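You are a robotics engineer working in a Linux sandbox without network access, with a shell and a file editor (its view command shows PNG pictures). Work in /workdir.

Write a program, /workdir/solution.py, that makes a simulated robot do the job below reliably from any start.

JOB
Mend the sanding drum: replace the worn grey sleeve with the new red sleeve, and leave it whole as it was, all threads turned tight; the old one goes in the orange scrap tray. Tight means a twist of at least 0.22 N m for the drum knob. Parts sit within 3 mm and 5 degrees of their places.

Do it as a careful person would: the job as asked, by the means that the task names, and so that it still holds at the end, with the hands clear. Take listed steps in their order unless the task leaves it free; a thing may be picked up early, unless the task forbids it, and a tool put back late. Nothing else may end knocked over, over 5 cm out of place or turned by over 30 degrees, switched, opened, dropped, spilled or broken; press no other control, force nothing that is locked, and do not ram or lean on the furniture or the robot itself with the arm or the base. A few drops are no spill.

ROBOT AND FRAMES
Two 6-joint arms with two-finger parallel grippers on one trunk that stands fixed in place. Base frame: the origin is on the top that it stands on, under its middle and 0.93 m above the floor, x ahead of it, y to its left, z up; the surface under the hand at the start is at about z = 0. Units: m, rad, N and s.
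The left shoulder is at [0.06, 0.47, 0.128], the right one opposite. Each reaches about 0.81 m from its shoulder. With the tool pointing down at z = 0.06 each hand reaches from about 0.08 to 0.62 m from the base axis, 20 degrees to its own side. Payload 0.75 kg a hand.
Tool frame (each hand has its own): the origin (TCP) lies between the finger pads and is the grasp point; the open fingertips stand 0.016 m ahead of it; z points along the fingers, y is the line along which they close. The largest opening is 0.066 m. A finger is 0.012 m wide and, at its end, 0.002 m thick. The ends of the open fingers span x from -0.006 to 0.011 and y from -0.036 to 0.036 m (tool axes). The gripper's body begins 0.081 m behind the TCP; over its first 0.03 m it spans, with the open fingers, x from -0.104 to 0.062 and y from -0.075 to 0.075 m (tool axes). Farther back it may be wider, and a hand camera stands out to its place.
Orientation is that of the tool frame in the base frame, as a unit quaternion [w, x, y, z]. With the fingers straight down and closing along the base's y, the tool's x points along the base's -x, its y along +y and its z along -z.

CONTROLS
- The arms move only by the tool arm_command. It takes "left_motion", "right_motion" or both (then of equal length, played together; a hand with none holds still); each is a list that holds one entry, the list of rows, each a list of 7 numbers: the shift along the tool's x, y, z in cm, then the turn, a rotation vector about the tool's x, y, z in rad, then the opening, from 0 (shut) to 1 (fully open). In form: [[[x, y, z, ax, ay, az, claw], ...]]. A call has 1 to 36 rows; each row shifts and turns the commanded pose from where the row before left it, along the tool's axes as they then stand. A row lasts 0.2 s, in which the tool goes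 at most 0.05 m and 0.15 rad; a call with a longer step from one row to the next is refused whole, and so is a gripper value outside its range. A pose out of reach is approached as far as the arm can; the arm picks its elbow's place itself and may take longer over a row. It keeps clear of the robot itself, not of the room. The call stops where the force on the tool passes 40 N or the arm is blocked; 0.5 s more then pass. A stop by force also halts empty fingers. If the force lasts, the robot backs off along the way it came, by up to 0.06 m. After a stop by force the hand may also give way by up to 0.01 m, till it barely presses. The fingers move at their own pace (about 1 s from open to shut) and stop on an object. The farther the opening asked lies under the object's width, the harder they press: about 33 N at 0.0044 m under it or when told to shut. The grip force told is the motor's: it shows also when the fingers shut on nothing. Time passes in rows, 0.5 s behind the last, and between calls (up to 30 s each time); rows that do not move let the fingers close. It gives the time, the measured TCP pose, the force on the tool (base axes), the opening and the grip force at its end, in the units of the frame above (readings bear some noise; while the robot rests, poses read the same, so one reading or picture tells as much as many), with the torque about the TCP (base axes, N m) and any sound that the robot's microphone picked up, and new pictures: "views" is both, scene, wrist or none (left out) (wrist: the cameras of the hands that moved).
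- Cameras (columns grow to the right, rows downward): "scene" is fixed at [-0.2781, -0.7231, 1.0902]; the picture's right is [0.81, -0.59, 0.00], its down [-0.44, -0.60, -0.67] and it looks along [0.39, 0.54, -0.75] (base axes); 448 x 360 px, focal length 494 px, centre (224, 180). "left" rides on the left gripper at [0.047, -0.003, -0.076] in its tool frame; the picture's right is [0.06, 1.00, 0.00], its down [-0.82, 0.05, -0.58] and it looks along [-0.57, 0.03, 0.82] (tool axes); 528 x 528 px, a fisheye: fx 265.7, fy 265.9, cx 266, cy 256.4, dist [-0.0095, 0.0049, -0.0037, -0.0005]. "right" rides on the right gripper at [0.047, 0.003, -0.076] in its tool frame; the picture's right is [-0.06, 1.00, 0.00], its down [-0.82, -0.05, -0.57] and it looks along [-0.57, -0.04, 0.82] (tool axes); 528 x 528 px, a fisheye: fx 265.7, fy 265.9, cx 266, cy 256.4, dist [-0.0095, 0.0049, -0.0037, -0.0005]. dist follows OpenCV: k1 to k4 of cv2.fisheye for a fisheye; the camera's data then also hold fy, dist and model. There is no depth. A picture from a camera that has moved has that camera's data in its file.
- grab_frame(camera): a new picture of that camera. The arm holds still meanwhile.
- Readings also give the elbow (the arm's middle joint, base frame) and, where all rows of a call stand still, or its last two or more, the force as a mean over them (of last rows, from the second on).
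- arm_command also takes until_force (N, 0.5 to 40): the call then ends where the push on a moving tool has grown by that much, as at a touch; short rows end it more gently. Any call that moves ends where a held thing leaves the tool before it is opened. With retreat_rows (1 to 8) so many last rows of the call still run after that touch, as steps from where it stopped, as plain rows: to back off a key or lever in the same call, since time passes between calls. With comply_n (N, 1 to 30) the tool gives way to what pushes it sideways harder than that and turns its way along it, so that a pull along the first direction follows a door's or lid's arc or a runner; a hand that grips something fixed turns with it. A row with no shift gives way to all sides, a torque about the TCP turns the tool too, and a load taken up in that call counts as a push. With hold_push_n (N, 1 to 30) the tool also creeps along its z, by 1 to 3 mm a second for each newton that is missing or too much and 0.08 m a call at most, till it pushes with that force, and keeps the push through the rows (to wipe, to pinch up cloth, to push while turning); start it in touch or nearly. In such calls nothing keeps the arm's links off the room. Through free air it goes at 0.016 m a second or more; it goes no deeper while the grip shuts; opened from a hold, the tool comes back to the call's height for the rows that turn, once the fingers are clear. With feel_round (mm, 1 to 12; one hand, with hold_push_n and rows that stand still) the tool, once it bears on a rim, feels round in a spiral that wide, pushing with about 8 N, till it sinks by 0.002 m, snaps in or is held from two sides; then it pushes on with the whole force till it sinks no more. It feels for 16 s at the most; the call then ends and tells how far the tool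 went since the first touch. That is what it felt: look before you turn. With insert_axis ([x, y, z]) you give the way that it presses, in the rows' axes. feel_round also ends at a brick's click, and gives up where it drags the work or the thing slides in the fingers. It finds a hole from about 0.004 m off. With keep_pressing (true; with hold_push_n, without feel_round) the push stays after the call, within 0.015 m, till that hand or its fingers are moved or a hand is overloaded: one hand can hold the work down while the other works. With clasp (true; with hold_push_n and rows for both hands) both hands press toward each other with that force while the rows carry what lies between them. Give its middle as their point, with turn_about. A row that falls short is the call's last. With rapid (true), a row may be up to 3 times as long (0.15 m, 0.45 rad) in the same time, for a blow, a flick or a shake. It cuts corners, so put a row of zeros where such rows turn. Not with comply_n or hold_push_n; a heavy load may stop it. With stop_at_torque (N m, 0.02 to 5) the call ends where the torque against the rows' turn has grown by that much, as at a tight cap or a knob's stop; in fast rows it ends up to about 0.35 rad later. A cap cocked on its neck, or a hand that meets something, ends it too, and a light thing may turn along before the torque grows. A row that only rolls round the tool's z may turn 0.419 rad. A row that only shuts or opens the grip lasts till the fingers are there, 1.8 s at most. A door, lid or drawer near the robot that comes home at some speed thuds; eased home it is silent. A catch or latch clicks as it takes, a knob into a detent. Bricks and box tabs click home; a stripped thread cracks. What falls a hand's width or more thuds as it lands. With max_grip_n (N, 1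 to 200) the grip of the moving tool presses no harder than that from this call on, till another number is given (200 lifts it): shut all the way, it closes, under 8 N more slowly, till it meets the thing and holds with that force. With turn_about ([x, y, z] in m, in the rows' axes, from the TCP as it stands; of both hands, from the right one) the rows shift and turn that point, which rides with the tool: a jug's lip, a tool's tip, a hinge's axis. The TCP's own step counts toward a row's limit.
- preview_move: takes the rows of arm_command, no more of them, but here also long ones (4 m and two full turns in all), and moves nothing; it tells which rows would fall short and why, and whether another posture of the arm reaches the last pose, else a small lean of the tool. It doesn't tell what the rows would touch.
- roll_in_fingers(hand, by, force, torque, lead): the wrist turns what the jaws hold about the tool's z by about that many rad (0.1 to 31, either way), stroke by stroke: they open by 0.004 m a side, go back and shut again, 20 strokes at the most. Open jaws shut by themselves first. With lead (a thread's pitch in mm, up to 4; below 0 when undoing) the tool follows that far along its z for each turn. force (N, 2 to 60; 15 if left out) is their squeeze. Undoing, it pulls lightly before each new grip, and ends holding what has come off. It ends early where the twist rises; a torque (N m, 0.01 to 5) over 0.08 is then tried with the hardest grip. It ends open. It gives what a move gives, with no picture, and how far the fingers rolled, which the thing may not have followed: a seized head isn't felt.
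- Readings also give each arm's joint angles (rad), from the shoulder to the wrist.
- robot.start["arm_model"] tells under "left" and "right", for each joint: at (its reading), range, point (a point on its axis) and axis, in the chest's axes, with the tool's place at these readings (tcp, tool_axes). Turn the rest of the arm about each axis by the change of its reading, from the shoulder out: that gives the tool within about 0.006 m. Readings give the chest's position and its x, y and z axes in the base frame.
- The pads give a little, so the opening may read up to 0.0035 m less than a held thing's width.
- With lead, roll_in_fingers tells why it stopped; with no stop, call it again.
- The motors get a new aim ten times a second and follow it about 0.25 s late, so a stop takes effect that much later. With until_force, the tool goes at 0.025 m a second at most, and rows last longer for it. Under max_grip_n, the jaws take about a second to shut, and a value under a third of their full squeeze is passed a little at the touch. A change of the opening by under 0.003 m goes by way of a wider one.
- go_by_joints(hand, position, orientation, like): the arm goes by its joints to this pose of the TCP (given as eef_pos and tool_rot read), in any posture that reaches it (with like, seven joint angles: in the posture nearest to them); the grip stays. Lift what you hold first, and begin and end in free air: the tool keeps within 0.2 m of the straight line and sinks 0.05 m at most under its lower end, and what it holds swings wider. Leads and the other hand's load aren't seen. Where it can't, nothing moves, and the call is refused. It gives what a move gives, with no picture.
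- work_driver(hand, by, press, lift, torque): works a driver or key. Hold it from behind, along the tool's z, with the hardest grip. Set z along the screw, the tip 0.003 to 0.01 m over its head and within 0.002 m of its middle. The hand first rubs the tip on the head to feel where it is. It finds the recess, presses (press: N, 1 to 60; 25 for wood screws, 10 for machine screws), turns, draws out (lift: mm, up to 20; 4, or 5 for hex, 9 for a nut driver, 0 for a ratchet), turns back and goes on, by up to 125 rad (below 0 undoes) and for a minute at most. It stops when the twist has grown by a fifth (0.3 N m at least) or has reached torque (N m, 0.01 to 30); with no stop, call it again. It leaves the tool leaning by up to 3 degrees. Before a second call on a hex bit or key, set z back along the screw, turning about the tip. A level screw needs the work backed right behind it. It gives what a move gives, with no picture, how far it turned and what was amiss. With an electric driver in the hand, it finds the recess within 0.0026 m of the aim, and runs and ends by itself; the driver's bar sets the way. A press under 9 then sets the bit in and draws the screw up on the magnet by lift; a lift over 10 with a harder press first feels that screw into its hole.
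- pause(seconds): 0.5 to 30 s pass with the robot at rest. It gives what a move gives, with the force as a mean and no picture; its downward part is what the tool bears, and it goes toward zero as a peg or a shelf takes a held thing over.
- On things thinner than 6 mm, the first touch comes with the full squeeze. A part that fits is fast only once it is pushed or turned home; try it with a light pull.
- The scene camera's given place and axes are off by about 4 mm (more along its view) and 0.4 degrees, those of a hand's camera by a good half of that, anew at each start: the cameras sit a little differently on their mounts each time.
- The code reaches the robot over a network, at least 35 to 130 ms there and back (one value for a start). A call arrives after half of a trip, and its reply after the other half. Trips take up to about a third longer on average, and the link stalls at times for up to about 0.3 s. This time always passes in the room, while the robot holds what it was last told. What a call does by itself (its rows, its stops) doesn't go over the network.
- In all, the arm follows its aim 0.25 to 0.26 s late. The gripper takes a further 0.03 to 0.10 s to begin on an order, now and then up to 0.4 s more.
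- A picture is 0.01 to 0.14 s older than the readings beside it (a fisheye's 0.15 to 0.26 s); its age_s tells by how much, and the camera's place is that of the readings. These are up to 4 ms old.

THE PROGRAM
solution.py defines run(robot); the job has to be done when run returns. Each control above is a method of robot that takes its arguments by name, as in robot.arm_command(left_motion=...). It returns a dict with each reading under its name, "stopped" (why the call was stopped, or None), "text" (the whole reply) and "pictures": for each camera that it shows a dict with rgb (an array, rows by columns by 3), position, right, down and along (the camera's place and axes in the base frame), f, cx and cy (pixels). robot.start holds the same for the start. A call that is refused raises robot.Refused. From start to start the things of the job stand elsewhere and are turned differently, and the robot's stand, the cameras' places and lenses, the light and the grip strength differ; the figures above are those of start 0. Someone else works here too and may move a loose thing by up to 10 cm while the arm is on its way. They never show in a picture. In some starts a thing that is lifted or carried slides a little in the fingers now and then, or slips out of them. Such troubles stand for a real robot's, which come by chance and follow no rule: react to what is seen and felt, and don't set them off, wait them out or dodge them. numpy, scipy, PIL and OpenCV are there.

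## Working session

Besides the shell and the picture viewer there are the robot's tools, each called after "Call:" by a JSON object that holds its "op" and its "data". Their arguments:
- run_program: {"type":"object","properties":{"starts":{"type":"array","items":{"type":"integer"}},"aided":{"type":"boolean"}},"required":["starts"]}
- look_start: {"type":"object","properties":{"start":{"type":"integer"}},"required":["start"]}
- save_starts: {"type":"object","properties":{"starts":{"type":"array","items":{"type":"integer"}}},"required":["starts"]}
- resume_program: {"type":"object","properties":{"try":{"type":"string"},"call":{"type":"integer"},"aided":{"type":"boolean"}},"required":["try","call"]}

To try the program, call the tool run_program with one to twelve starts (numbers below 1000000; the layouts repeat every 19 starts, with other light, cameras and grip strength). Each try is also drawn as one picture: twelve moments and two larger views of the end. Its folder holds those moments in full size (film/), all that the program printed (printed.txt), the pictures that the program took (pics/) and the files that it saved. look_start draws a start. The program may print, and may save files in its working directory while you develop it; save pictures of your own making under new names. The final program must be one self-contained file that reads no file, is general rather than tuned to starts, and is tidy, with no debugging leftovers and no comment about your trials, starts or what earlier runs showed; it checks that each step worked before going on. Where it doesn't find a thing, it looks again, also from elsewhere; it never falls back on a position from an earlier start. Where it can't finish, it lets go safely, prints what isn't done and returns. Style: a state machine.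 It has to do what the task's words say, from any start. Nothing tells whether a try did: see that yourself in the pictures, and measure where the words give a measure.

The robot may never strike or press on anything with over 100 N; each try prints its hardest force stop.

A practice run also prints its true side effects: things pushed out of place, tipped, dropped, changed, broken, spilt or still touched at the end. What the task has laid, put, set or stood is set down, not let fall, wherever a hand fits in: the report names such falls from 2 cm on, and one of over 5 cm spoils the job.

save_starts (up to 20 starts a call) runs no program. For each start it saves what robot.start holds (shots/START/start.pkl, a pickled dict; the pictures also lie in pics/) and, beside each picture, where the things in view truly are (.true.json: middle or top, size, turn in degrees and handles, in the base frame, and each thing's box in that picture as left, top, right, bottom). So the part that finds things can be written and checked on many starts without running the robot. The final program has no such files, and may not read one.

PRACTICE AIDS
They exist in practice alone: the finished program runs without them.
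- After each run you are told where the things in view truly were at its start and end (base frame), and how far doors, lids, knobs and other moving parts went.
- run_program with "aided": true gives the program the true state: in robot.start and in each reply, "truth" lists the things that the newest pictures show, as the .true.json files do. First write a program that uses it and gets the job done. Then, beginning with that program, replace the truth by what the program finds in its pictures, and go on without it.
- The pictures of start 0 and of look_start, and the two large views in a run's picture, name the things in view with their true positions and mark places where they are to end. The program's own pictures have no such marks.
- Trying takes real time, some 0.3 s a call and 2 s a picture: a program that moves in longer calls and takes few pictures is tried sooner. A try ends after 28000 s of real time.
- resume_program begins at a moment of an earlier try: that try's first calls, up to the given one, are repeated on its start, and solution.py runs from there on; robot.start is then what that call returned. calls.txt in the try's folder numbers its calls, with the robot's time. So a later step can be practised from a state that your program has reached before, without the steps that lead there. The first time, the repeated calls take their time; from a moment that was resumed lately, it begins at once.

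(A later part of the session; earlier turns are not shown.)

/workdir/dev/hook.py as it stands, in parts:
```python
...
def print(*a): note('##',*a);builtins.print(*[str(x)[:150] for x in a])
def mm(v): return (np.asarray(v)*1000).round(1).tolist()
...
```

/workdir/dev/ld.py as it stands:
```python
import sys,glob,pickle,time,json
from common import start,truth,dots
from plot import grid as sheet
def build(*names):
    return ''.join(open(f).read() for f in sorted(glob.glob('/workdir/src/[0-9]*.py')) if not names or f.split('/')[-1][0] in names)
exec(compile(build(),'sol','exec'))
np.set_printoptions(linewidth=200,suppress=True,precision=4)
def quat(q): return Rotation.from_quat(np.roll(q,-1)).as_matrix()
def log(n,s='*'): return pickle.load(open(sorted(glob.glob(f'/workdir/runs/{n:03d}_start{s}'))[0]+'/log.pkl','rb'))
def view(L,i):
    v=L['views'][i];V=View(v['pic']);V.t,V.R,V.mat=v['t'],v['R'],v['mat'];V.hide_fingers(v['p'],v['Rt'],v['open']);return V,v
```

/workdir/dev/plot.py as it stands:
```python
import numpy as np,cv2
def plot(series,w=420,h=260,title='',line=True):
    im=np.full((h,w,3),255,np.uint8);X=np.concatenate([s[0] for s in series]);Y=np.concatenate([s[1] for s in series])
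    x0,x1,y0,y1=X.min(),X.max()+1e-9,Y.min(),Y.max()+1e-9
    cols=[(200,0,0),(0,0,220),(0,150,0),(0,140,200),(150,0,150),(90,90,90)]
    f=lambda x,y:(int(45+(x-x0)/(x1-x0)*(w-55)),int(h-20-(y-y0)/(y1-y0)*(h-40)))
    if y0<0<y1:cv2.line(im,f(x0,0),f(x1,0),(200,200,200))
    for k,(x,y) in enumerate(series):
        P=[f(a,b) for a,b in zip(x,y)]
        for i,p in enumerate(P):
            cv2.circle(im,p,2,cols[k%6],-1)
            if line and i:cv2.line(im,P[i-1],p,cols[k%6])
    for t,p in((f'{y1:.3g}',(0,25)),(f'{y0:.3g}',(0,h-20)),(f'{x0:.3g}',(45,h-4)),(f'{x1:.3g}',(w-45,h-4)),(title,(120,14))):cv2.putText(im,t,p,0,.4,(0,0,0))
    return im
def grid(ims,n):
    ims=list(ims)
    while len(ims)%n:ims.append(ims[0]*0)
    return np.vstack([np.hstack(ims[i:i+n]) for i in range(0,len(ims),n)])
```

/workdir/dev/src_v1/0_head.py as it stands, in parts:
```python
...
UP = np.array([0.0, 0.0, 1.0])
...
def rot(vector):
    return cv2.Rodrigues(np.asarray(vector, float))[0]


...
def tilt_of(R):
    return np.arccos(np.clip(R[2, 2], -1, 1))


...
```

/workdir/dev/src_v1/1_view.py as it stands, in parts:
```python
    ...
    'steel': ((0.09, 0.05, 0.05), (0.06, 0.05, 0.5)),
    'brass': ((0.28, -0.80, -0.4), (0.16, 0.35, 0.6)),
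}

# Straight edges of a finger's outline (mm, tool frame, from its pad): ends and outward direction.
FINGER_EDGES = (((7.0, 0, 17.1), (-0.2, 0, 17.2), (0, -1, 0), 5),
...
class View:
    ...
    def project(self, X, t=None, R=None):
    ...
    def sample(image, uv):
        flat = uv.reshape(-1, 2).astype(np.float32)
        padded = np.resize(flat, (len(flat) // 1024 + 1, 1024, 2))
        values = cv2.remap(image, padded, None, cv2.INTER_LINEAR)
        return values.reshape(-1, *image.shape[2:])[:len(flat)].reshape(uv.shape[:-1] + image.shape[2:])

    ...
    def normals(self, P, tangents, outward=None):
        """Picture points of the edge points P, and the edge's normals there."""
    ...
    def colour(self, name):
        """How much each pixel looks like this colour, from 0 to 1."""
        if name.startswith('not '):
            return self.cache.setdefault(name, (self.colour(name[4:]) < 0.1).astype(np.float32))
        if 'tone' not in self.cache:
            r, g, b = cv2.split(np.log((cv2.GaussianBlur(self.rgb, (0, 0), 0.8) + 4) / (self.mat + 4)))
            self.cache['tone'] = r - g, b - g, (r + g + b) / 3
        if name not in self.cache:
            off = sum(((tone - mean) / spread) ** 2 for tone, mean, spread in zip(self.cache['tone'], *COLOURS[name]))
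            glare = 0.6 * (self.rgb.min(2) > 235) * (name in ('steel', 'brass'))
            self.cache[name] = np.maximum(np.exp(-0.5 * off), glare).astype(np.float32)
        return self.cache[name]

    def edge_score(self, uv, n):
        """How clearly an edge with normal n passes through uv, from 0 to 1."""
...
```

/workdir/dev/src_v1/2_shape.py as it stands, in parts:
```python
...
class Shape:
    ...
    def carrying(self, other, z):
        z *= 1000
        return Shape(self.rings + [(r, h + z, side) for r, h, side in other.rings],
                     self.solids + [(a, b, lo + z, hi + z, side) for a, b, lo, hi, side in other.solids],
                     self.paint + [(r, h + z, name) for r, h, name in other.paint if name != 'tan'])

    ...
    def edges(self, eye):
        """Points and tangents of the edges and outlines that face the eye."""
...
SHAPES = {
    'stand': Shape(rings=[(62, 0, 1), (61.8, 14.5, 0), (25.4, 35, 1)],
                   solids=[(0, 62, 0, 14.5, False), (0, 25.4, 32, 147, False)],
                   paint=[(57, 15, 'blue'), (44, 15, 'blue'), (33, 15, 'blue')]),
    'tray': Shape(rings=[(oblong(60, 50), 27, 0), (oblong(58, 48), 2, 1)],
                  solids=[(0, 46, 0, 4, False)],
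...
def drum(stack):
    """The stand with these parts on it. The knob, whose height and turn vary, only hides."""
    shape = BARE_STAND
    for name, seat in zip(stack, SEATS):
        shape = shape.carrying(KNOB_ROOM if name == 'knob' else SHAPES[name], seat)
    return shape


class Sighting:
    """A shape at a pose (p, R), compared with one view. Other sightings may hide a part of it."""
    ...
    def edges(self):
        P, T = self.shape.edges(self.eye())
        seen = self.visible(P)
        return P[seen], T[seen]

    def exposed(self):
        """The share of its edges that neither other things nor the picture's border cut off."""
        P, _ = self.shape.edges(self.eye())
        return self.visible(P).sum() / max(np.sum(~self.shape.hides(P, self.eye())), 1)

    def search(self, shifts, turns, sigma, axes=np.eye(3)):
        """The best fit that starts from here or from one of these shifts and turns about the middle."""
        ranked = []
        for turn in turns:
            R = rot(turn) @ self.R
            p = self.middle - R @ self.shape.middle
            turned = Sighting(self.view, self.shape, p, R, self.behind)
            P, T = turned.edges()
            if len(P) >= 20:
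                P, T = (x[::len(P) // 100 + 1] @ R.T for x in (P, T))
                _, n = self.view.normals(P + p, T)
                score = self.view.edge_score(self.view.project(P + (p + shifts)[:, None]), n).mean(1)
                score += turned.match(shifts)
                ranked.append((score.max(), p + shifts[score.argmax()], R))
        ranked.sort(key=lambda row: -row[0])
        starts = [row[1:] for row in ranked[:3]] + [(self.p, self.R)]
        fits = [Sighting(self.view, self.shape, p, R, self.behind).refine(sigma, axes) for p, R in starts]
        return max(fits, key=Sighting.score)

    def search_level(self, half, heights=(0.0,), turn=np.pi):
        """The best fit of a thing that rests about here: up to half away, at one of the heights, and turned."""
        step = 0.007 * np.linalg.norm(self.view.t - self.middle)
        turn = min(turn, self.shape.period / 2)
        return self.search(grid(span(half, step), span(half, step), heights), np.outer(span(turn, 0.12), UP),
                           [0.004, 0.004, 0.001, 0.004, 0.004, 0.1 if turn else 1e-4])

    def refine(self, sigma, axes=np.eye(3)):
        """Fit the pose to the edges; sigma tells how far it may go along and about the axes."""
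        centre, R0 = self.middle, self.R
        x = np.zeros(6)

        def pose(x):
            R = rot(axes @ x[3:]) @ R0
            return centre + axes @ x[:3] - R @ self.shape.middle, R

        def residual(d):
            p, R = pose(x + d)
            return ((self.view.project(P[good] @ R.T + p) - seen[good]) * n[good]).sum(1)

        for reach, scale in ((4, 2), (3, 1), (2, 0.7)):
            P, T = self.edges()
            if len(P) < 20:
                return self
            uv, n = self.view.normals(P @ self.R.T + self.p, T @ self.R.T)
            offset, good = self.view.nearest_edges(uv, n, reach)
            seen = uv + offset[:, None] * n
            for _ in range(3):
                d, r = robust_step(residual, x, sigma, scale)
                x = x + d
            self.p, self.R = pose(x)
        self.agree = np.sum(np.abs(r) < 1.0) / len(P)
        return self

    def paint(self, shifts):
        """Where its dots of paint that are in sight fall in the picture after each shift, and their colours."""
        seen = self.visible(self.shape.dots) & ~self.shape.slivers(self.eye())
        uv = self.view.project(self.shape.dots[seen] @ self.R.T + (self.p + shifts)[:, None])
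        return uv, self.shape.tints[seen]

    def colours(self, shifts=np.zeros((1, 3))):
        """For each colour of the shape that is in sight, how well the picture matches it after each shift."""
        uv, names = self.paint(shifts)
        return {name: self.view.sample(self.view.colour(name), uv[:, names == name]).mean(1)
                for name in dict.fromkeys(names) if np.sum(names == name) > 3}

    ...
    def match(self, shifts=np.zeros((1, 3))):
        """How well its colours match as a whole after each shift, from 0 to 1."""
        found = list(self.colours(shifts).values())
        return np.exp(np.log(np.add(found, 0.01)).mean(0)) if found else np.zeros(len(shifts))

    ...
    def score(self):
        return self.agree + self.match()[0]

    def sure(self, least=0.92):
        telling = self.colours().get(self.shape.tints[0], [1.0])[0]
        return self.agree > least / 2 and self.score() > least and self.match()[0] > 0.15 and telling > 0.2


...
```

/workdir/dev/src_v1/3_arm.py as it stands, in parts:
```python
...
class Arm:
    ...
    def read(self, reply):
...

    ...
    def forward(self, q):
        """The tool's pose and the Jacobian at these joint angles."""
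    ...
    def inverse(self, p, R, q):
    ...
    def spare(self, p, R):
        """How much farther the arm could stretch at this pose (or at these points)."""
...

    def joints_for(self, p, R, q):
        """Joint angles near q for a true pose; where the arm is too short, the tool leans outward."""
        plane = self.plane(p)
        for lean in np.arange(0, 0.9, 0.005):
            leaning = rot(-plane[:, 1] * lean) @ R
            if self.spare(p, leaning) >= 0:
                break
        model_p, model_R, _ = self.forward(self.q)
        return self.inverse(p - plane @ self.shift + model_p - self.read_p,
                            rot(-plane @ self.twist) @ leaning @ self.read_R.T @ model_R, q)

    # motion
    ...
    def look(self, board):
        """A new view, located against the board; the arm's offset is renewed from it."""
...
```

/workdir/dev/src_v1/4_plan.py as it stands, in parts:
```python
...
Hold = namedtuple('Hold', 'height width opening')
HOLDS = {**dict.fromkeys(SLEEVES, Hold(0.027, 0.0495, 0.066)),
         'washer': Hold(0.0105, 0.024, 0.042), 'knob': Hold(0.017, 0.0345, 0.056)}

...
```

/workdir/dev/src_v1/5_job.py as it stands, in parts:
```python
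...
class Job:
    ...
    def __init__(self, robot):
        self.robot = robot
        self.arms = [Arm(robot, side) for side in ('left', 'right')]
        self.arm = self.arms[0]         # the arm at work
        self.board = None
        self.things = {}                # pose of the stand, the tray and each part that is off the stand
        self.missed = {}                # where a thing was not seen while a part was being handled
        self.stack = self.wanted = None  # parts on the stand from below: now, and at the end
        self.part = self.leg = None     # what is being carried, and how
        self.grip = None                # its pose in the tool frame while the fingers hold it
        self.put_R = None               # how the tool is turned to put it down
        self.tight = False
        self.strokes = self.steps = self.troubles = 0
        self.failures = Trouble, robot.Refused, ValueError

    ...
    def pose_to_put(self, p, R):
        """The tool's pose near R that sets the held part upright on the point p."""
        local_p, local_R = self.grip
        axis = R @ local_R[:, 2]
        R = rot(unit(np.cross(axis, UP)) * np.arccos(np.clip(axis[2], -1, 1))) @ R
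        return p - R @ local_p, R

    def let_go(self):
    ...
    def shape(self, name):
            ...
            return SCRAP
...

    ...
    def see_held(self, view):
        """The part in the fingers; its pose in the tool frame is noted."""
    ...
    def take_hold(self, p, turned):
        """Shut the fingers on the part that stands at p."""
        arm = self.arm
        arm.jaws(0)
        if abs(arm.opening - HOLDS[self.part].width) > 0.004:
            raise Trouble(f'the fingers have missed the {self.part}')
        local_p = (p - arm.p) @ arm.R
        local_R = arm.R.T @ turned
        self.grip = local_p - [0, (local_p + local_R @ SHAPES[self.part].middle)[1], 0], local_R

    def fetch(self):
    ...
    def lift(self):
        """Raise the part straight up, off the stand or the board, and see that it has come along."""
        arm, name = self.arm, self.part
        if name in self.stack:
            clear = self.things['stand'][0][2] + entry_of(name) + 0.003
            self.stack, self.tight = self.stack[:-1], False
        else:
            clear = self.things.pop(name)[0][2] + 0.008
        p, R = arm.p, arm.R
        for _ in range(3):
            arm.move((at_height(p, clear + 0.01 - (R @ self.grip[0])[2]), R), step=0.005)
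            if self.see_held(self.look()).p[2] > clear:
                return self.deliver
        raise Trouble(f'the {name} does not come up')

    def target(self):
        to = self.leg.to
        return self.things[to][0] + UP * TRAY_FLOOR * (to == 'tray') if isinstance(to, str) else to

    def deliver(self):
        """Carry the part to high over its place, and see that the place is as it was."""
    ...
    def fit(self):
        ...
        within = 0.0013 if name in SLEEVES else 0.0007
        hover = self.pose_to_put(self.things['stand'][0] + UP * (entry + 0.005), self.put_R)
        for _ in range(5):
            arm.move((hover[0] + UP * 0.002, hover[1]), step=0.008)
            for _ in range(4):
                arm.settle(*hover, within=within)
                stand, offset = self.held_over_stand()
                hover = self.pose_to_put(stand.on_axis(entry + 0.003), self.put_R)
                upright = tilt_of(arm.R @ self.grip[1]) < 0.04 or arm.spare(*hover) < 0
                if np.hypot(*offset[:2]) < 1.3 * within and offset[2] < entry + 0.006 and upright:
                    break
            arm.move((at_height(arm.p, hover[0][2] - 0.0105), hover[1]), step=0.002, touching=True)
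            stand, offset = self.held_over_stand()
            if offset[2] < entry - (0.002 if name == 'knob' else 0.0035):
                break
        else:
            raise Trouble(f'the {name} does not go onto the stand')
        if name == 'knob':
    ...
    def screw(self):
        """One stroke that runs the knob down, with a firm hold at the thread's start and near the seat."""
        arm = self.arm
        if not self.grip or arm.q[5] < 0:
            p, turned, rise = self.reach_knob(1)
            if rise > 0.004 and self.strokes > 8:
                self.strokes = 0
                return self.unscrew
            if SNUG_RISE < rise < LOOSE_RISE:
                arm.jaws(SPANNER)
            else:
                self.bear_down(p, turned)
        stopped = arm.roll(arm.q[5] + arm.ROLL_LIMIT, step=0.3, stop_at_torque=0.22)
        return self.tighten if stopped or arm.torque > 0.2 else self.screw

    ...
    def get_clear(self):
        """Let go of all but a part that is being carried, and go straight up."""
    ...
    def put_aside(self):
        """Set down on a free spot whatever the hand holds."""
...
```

```bash
cd /workdir && sed -n 417,450p runs/024_start3023/log.txt | grep -v -E "sight stand" | cut -c1-200; cd dev; cat > m6.py <<'E'
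from ld import *
ims=[]
for r,s,i in eval(sys.argv[1]):
    L=log(r,s);V,v=view(L,i)
    p,R=v['things']['stand']
    front=[Sighting(V,SHAPES[v['part']],v['p']+v['Rt']@v['grip'][0],v['Rt']@v['grip'][1])] if v['grip'] else []
    e=Sighting(V,drum(v['stack']),p,R,front)
    for half in(.006,.016):
        f=e.search_level(half,(0,),turn=.12)
        print(s,i,'agree',f.agree,f.colours(),f.match(),f.exposed(),(f.p-p)*1000,f.sure(),len(f.edges()[0]))
    im=V.rgb[...,::-1].astype(np.uint8).copy();uv=V.project(p+UP*.06);x,y=uv.astype(int)
    k=2.4;w=int(600/k);x0,y0=max(x-w//2,0),max(y-w//2,0)
    im=cv2.resize(im[y0:y0+w,x0:x0+w],None,fx=k,fy=k,interpolation=cv2.INTER_CUBIC)
    P,T=f.edges()
    for u in V.project(P@f.R.T+f.p):cv2.circle(im,tuple(((u-[x0,y0]+.5)*k).astype(int)),1,(0,255,0),-1)
    for u in f.paint(np.zeros((1,3)))[0][0]:cv2.circle(im,tuple(((u-[x0,y0]+.5)*k).astype(int)),1,(255,0,255),-1)
    ims.append(cv2.copyMakeBorder(im,0,600-im.shape[0],0,600-im.shape[1],0))
cv2.imwrite('z.png',sheet(ims,min(len(ims),3)))
E
python m6.py "[(24,3021,64),(23,3002,72)]"
```

```text
  [94] t683 r n 173 p [375.6, -25.5, 183.8] ax [-3.9  2.9] yaw -166 off [-0.4, 0.2, 1.5] [-1.   1.1  0.1] o 0.0344 F [9.0, 10.6, 9.5] elb 0.522
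      held knob 0.97 {'black': 0.63, 'brass': 0.31} x0.88 [374.9, -22.9, 146.3] tilt 6 err [-1.0, -0.7, -0.3] T[0.376, -0.026, 0.158] 134.0 tilt 6 in tool [2.0, -0.2, 37.6]
      offset [2.4, 2.2, 135.5]
  [95] t691 r n 176 p [375.7, -25.0, 186.6] ax [-3.4  3.1] yaw -166 off [-0.4, 0.2, 1.6] [-0.9  1.  -0. ] o 0.0344 F [10.5, 15.4, 4.1] elb 0.517
      held knob 0.95 {'black': 0.67, 'brass': 0.51} x0.88 [374.5, -22.5, 149.4] tilt 5 err [-1.1, -1.2, -1.2] T[0.376, -0.025, 0.162] 135.0 tilt 5 in tool [1.1, -0.2, 37.3]
      offset [1.3, 2.5, 138.9]
  [96] t691 r n 177 p [375.6, -24.7, 186.8] ax [-3.4  3.1] yaw -166 off [-0.3, 0.5, 1.8] [-0.9  1.   0. ] o 0.0344 F [10.5, 15.4, 4.1] elb 0.517
      held knob 0.95 {'black': 0.67, 'brass': 0.5} x0.88 [374.4, -22.2, 149.6] tilt 5 err [-1.2, -0.9, -0.9] T[0.376, -0.025, 0.162] 135.0 tilt 5 in tool [1.2, -0.2, 37.3]
      offset [2.2, 2.8, 137.9]
  [97] t698 r n 181 p [372.7, -25.9, 188.6] ax [-2.4  2.1] yaw -166 off [-0.1, 0.4, 1.7] [-1.   1.1 -0.1] o 0.0344 F [-0.2, -0.8, -4.8] elb 0.529
      held knob 0.95 {'black': 0.66, 'brass': 0.43} x0.88 [372.3, -24.0, 151.4] tilt 4 err [-1.6, -0.6, -1.2] T[0.374, -0.027, 0.164] 134.0 tilt 5 in tool [1.2, -0.2, 37.3]
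      offset [0.0, 1.0, 139.5]
  [98] t704 r n 179 p [373.4, -24.7, 186.0] ax [-2.5  2.2] yaw -166 off [-0.6, -0.1, 1.4] [-1.   1.1 -0.1] o 0.0344 F [-8.9, -12.6, -4.2] elb 0.522
      held knob 0.93 {'black': 0.69, 'brass': 0.55} x0.87 [372.4, -23.1, 148.9] tilt 3 err [-1.2, -1.5, -1.6] T[0.374, -0.025, 0.162] 135.0 tilt 4 in tool [0.7, -0.1, 37.1]
      offset [0.1, 2.4, 136.8]
  [99] t706 r n 179 p [373.9, -24.3, 182.8] ax [-2.3  1.2] yaw -166 off [-0.1, 0.6, 2.0] [-1.   1.1  0. ] o 0.0344 F [5.6, 7.3, 14.0] elb 0.511
      held knob 0.94 {'black': 0.69, 'brass': 0.54} x0.87 [373.1, -23.3, 145.8] tilt 2 err [-1.5, -0.5, -0.7] T[0.375, -0.026, 0.158] 135.0 tilt 3 in tool [0.7, -0.0, 37.1]
      offset [0.8, 1.4, 133.7]
  [100] t710 r n 185 p [374.4, -25.1, 188.4] ax [-1.9  2.1] yaw -166 off [-0.2, 0.3, 1.8] [-1.   0.9  0. ] o 0.0344 F [6.2, 8.9, 0.7] elb 0.518
      held knob 0.96 {'black': 0.69, 'brass': 0.58} x0.86 [373.9, -23.5, 151.5] tilt 3 err [-0.8, -0.9, -1.0] T[0.375, -0.026, 0.164] 134.0 tilt 4 in tool [0.8, -0.0, 36.9]
      offset [1.6, 1.7, 140.0]
  [101] t713 r n 184 p [374.0, -25.9, 187.4] ax [-2.1  1.8] yaw -166 off [-0.6, -0.1, 2.0] [-0.9  0.9 -0.1] o 0.0344 F [-8.2, -8.5, -2.6] elb 0.515
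      held knob 0.95 {'black': 0.69, 'brass': 0.56} x0.87 [373.3, -24.5, 150.4] tilt 3 err [-1.3, -0.8, -0.1] T[0.375, -0.027, 0.162] 135.0 tilt 3 in tool [0.7, -0.1, 37.0]
      offset [0.9, 1.0, 138.3]
  [102] t713 r n 181 p [374.2, -25.4, 186.6] ax [-2.2  1.7] yaw -166 off [-0.0, 0.1, 1.2] [-0.9  1.  -0. ] o 0.0344 F [-8.2, -8.5, -2.6] elb 0.515
      held knob 0.95 {'black': 0.69, 'brass': 0.57} x0.86 [373.4, -24.1, 149.6] tilt 3 err [-1.2, -0.4, -0.9] T[0.375, -0.027, 0.162] 135.0 tilt 3 in tool [0.7, -0.0, 37.0]
3021 64 agree 0.526595744680851 {np.str_('blue'): array([0.7664], dtype=float32), np.str_('yellow'): array([0.1347], dtype=float32)} [0.3352] 0.504 [5.3822 1.523  0.7729] False 189
3021 64 agree 0.526595744680851 {np.str_('blue'): array([0.7664], dtype=float32), np.str_('yellow'): array([0.1347], dtype=float32)} [0.3352] 0.504 [5.3822 1.523  0.7729] False 189
3002 72 agree 0.4444444444444444 {np.str_('blue'): array([0.8437], dtype=float32), np.str_('yellow'): array([0.2701], dtype=float32)} [0.489] 0.5251989389920424 [ 5.0426  0.1297 -1.1542] False 198
3002 72 agree 0.4444444444444444 {np.str_('blue'): array([0.8437], dtype=float32), np.str_('yellow'): array([0.2701], dtype=float32)} [0.489] 0.5251989389920424 [ 5.0426  0.1297 -1.1542] False 198
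```

View /workdir/dev/z.png

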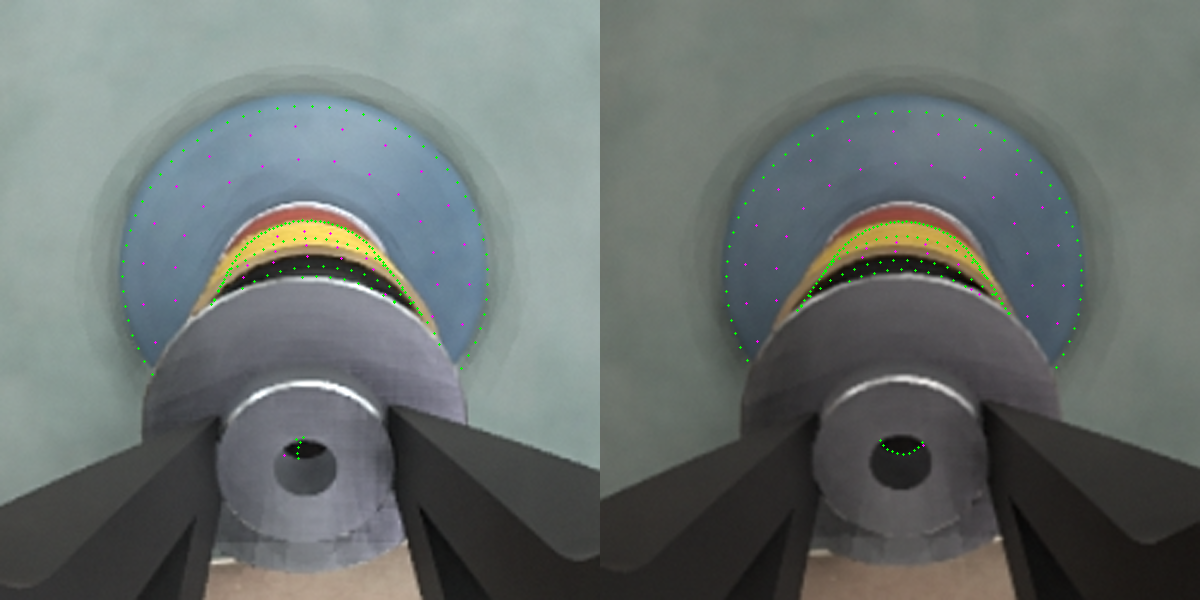

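```bash
cd /workdir && python - <<'E'
import re
f='src/1_view.py';s=open(f).read()
s=s.replace("self.cache['tone'] = r - g, b - g, (r + g + b) / 3","self.cache['tone'] = r - g, b - g, np.maximum((r + g + b) / 3, DARKEST)")
s=s.replace("""    'brass': ((0.28, -0.80, -0.4), (0.16, 0.35, 0.6)),
}
""","""    'brass': ((0.28, -0.80, -0.4), (0.16, 0.35, 0.6)),
}
DARKEST = -1.4                          # anything darker counts as this bright
""")
open(f,'w').write(s)
E
cd dev; python m6.py "[(24,3021,64),(23,3002,72),(23,3002,70)]"
```

```text
3021 64 agree 0.526595744680851 {np.str_('blue'): array([0.7664], dtype=float32), np.str_('yellow'): array([0.1347], dtype=float32)} [0.3352] 0.504 [5.3822 1.523  0.7729] False 189
3021 64 agree 0.526595744680851 {np.str_('blue'): array([0.7664], dtype=float32), np.str_('yellow'): array([0.1347], dtype=float32)} [0.3352] 0.504 [5.3822 1.523  0.7729] False 189
3002 72 agree 0.4444444444444444 {np.str_('blue'): array([0.8437], dtype=float32), np.str_('yellow'): array([0.2701], dtype=float32)} [0.489] 0.5251989389920424 [ 5.0426  0.1297 -1.1542] False 198
3002 72 agree 0.4444444444444444 {np.str_('blue'): array([0.8437], dtype=float32), np.str_('yellow'): array([0.2701], dtype=float32)} [0.489] 0.5251989389920424 [ 5.0426  0.1297 -1.1542] False 198
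3002 70 agree 0.8883928571428571 {np.str_('blue'): array([0.8212], dtype=float32), np.str_('black'): array([0.0129], dtype=float32), np.str_('yellow'): array([0.812], dtype=float32)} [0.25] 0.5941644562334217 [-2.2943 -0.501   0.7311] True 224
3002 70 agree 0.8883928571428571 {np.str_('blue'): array([0.8212], dtype=float32), np.str_('black'): array([0.0129], dtype=float32), np.str_('yellow'): array([0.812], dtype=float32)} [0.25] 0.5941644562334217 [-2.2943 -0.501   0.7311] True 224
```

```bash
cd /workdir/dev; cat > m7.py <<'E'
from ld import *
for r,s,i in [(24,3021,64),(23,3002,72),(23,3002,70)]:
    L=log(r,s);V,v=view(L,i)
    p,R=v['things']['stand']
    front=[Sighting(V,SHAPES[v['part']],v['p']+v['Rt']@v['grip'][0],v['Rt']@v['grip'][1])]
    e=Sighting(V,drum(v['stack']),p,R,front)
    P,T=e.edges();_,n=V.normals(P+p,T)
    sh=np.outer(np.arange(-8,9)*.001,[1,0,0])
    print(s,i,'step',0.007*np.linalg.norm(V.t-e.middle))
    print(' edge',V.edge_score(V.project(P+(p+sh)[:,None]),n).mean(1).round(2))
    print(' match',e.match(sh).round(2))
    for k,c in e.colours(sh).items():print('  ',k,c.round(2))
    for d in(-3,-2,-1,0,1,2,3):
        f=Sighting(V,drum(v['stack']),p+[d/1000,0,0],R,front).refine([0.004, 0.004, 0.001, 0.004, 0.004,1e-4]);print('   ',d,round(f.agree,2),mm(f.p-p) if 0 else ((f.p-p)*1000).round(1),f.match())
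    uv,names=f.paint(np.zeros((1,3)));print(V.sample(V.rgb,uv[0,names=='black']),V.mat)
E
python m7.py
```

```text
3021 64 step 0.0011535220143449648
 edge [0.18 0.21 0.3  0.4  0.38 0.37 0.35 0.39 0.38 0.41 0.55 0.39 0.3  0.34 0.32 0.28 0.29]
 match [0.18 0.18 0.2  0.25 0.19 0.1  0.09 0.09 0.09 0.14 0.3  0.35 0.45 0.51 0.55 0.46 0.45]
   blue [0.65 0.68 0.72 0.78 0.81 0.8  0.79 0.78 0.77 0.75 0.74 0.74 0.73 0.72 0.72 0.72 0.72]
   black [0.04 0.04 0.04 0.07 0.03 0.   0.   0.   0.   0.02 0.11 0.16 0.27 0.35 0.4  0.28 0.27]
    -3 0.53 [-1.1  0.5 -2. ] [0.1931]
    -2 0.66 [-0.4  0.7  1.2] [0.0897]
    -1 0.61 [-0.2  0.5 -0.2] [0.0889]
    0 0.6 [-0.7  0.6  1.4] [0.1635]
    1 0.86 [1.5 0.5 0.4] [0.5653]
    2 0.86 [1.5 0.5 0.4] [0.5653]
    3 0.87 [1.5 0.5 0.4] [0.5658]
[[40.     39.25   37.5   ]
 [93.8711 80.1211 60.7422]
 [73.6318 62.8506 44.4443]
 [85.2422 85.8594 91.6719]] [149.9165 164.6089 161.2603]
3002 72 step 0.001181393606219578
 edge [0.2  0.31 0.45 0.41 0.35 0.4  0.43 0.41 0.46 0.47 0.41 0.37 0.31 0.32 0.29 0.27 0.3 ]
 match [0.22 0.24 0.23 0.19 0.13 0.09 0.09 0.09 0.11 0.12 0.12 0.22 0.31 0.48 0.58 0.52 0.43]
   blue [0.76 0.83 0.87 0.87 0.86 0.85 0.84 0.84 0.83 0.82 0.82 0.81 0.82 0.82 0.82 0.82 0.8 ]
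   black [0.05 0.06 0.05 0.03 0.01 0.   0.   0.   0.   0.01 0.01 0.05 0.11 0.27 0.4  0.32 0.21]
    -3 0.6 [-1.3 -0.3 -0.7] [0.2433]
    -2 0.58 [-1.6 -0.1  0.5] [0.0924]
    -1 0.65 [-1.   0.6 -2.1] [0.0938]
    0 0.59 [0.1 0.1 1.7] [0.1369]
    1 0.65 [ 0.  -0.   1.8] [0.2458]
    2 0.87 [-0.2 -0.1  1.9] [0.267]
    3 0.63 [ 0.9 -0.2  1.6] [0.2502]
[[ 98.0625  81.3906  59.6719]
 [121.5332 102.1211  76.5215]
 [100.2324  93.8281  85.9404]
 [114.9062  94.8906  69.3594]
 [ 98.9893  83.0664  62.1289]
 [ 31.2227  23.9795  12.8926]] [112.5137 119.9648 113.1079]
3002 70 step 0.001193834763997588
 edge [0.42 0.38 0.4  0.37 0.46 0.41 0.46 0.43 0.39 0.38 0.36 0.33 0.28 0.29 0.28 0.24 0.28]
 match [0.09 0.09 0.1  0.09 0.1  0.23 0.31 0.35 0.49 0.42 0.46 0.39 0.32 0.19 0.15 0.14 0.14]
   blue [0.87 0.87 0.86 0.85 0.85 0.85 0.85 0.85 0.84 0.83 0.82 0.81 0.8  0.8  0.8  0.8  0.79]
   black [0.08 0.07 0.09 0.06 0.06 0.06 0.05 0.05 0.15 0.11 0.23 0.28 0.37 0.29 0.26 0.29 0.32]
   yellow [0.   0.   0.   0.   0.   0.21 0.53 0.77 0.83 0.75 0.49 0.24 0.1  0.02 0.01 0.   0.  ]
    -3 0.66 [-2.7  0.2 -1.1] [0.1291]
    -2 0.63 [-2.1 -0.4  0.9] [0.0913]
    -1 0.69 [-2.2 -0.8  1.1] [0.3993]
    0 0.89 [-2.3 -0.5  0.7] [0.25]
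    1 0.47 [-0.1  0.4 -0.5] [0.5215]
    2 0.45 [ 2.4  0.3 -0.2] [0.5208]
    3 0.46 [2.9 0.7 0.7] [0.4932]
[[21.4453 16.1719  9.6172]
 [16.9922 14.9922 14.4648]
 [23.3486 21.2549 20.2549]] [127.2417 135.3945 127.7471]
```

```bash
cd /workdir && cp src/2_shape.py /tmp/2_shape_old.py && python - <<'E'
f='src/1_view.py';s=open(f).read()
s=s.replace("np.maximum((r + g + b) / 3, DARKEST)","(r + g + b) / 3").replace("DARKEST = -1.4                          # anything darker counts as this bright\n","")
open(f,'w').write(s)
f='src/2_shape.py';s=open(f).read()
s=s.replace("""                     self.paint + [(r, h + z, name) for r, h, name in other.paint if name != 'tan'])""",
"""                     [ring for ring in self.paint if ring[2] != 'black']
                     + [(r, h + z, name) for r, h, name in other.paint if name != 'tan'])""")
s=s.replace("""                ranked.append((score.max(), p + shifts[score.argmax()], R))
""","""                for _ in range(3):
                    best = shifts[score.argmax()]
                    ranked.append((score.max(), p + best, R))
                    score[np.linalg.norm(shifts - best, axis=1) < 0.002] = 0
""")
open(f,'w').write(s)
E
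cd dev; cat > reg.py <<'E'
from ld import *
import os
out={}
for d in sorted(glob.glob('/workdir/runs/02[34]_*'))[::int(sys.argv[2])]:
    L=pickle.load(open(d+'/log.pkl','rb'))
    for i,v in enumerate(L['views']):
        if v['tag']!='fit' or not v['grip'] or 'stand' not in v['things']:continue
        V,v=view(L,i);p,R=v['things']['stand']
        h=Sighting(V,SHAPES[v['part']],v['p']+v['Rt']@v['grip'][0],v['Rt']@v['grip'][1])
        f=Sighting(V,drum(v['stack']),p,R,[h]).search_level(.006,(0,),turn=.12)
        out[d[-4:],i,v['part']]=f.agree,f.match()[0],f.p
pickle.dump(out,open(sys.argv[1],'wb'))
E
time python reg.py /tmp/new.pkl 1; cp ../src/2_shape.py /tmp/2_shape_new.py; cp /tmp/2_shape_old.py ../src/2_shape.py; python reg.py /tmp/old.pkl 1; cp /tmp/2_shape_new.py ../src/2_shape.py
python - <<'E'
import pickle,numpy as np
a,b=(pickle.load(open(f'/tmp/{n}.pkl','rb')) for n in('old','new'))
print(len(a),np.mean([v[0] for v in a.values()]),np.mean([v[0] for v in b.values()]),np.sort([v[0] for v in b.values()])[:12].round(2))
for k in a:
    if abs(a[k][0]-b[k][0])>.05:print(k,np.round(a[k][:2],2),np.round(b[k][:2],2),((b[k][2]-a[k][2])*1000).round(1))
E
```

```text
455 0.8270620013369085 0.8336011387483476 [0.56 0.61 0.63 0.63 0.65 0.66 0.68 0.7  0.7  0.7  0.7  0.71]
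('3002', 58, 'yellow') [0.71 0.4 ] [0.82 0.8 ] [ 2.3 -0.3 -2. ]
('3002', 72, 'washer') [0.44 0.49] [0.86 0.83] [-5.2 -0.2  2.9]
('3006', 61, 'yellow') [0.72 0.38] [0.79 0.84] [ 2.2  1.1 -3. ]
('3009', 55, 'yellow') [0.7  0.35] [0.82 0.76] [ 2.9 -0.4 -2.7]
('3012', 53, 'yellow') [0.68 0.35] [0.85 0.79] [ 2.3  0.  -3.2]
('3012', 55, 'yellow') [0.69 0.35] [0.83 0.8 ] [ 2.4 -0.1 -3.1]
('3013', 70, 'washer') [0.64 0.75] [0.93 0.79] [-0.2 -0.5  0.6]
('3016', 66, 'washer') [0.47 0.7 ] [0.92 0.8 ] [-2.   1.7  1.1]
('3016', 67, 'washer') [0.66 0.48] [0.91 0.71] [0.1 0.1 0.3]
('3017', 54, 'yellow') [0.7  0.36] [0.83 0.75] [ 2.4 -0.5 -2.6]
('3017', 57, 'yellow') [0.7  0.33] [0.84 0.73] [ 2.5 -0.9 -2.2]
('3021', 64, 'washer') [0.53 0.34] [0.87 0.8 ] [-3.9 -1.  -0.3]
real	2m31.026s
user	2m26.609s
sys	0m1.806s
```

```bash
cd /workdir && python - <<'E'
def sub(f,a,b):
    s=open(f).read();assert s.count(a)==1,(f,a,s.count(a));open(f,'w').write(s.replace(a,b))
sub('src/4_plan.py',"Hold(0.027, 0.0495, 0.066)","Hold(0.021, 0.0495, 0.066)")
sub('src/4_plan.py',"'washer': Hold(0.0105, 0.024, 0.042), 'knob': Hold(0.017, 0.0345, 0.056)","'washer': Hold(0.009, 0.024, 0.042), 'knob': Hold(0.0135, 0.0345, 0.056)")
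sub('src/3_arm.py','''    def joints_for(self, p, R, q):
        """Joint angles near q for a true pose; where the arm is too short, the tool leans outward."""
        plane = self.plane(p)
        for lean in np.arange(0, 0.9, 0.005):
            leaning = rot(-plane[:, 1] * lean) @ R
            if self.spare(p, leaning) >= 0:
                break
        model_p, model_R, _ = self.forward(self.q)
        return self.inverse(p - plane @ self.shift + model_p - self.read_p,
                            rot(-plane @ self.twist) @ leaning @ self.read_R.T @ model_R, q)
''','''    def reaching(self, p, R, point=np.zeros(3)):
        """The pose that brings this point of the tool to p; where the arm is too short, the tool leans outward."""
        for lean in np.arange(0, 0.9, 0.005):
            leaning = rot(-self.plane(p)[:, 1] * lean) @ R
            if self.spare(p - leaning @ point, leaning) >= 0:
                break
        return p - leaning @ point, leaning

    def joints_for(self, p, R, q):
        """Joint angles near q for a true pose."""
        (p, R), plane = self.reaching(p, R), self.plane(p)
        model_p, model_R, _ = self.forward(self.q)
        return self.inverse(p - plane @ self.shift + model_p - self.read_p,
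                            rot(-plane @ self.twist) @ R @ self.read_R.T @ model_R, q)
''')
sub('src/5_job.py',"        return p - R @ local_p, R\n","        return self.arm.reaching(p, R, local_p)\n")
sub('src/5_job.py',"or arm.spare(*hover) < 0\n","or arm.spare(*hover) < 0.002\n")
sub('src/5_job.py',"""        self.grip = None                # its pose in the tool frame while the fingers hold it
""","""        self.grip = self.taken = None   # its pose in the tool frame while the fingers hold it: now, and at first
""")
sub('src/5_job.py',"        self.grip = local_p - [0, (local_p + local_R @ SHAPES[self.part].middle)[1], 0], local_R\n",
"""        self.grip = self.taken = local_p - [0, (local_p + local_R @ SHAPES[self.part].middle)[1], 0], local_R

    def has_slid(self):
        (p, R), (p0, R0) = self.grip, self.taken
        return np.linalg.norm(p - p0) > 0.005 or tilt_of(R0.T @ R) > 0.08
""")
sub('src/5_job.py',"        if not self.grip or arm.q[5] < 0:\n","        if not self.grip or self.has_slid() or arm.q[5] < 0:\n")
sub('src/5_job.py','''            try:
                self.see_held(self.look())
            except Trouble:
                self.get_clear()
                self.put_aside()
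        return self.survey
''','''            try:
                self.see_held(self.look())
                if not self.has_slid():
                    return self.survey
            except Trouble:
                self.get_clear()
            self.put_aside()
        return self.survey
''')
E
./mk.sh dev; cat dev/brk.py
```

```text
1601 solution.py

# ---- breakaway test
def _brk(J,label):
    arm=J.arm;p,turned,rise=J.reach_knob(-1);J.bear_down(p,turned);T=[]
    for k in range(14):
        arm.roll(-0.08,step=0.06);T.append(round(arm.torque,2))
    note('## BREAK',label,T);J.let_go()
_un=Job.unscrew
def unscrew(self):
    if not getattr(self,'tested',0):self.tested=1;_brk(self,'before')
    return _un(self)
Job.unscrew=unscrew
_fin=Job.finish
def finish(self):
    self.part='knob';self.use(self.leg.arm);self.strokes=0;_brk(self,'after');return _fin(self)
Job.finish=finish
```

```bash
cd /workdir && cat dev/brk.py >> solution.py
```

```text
(no output)
```

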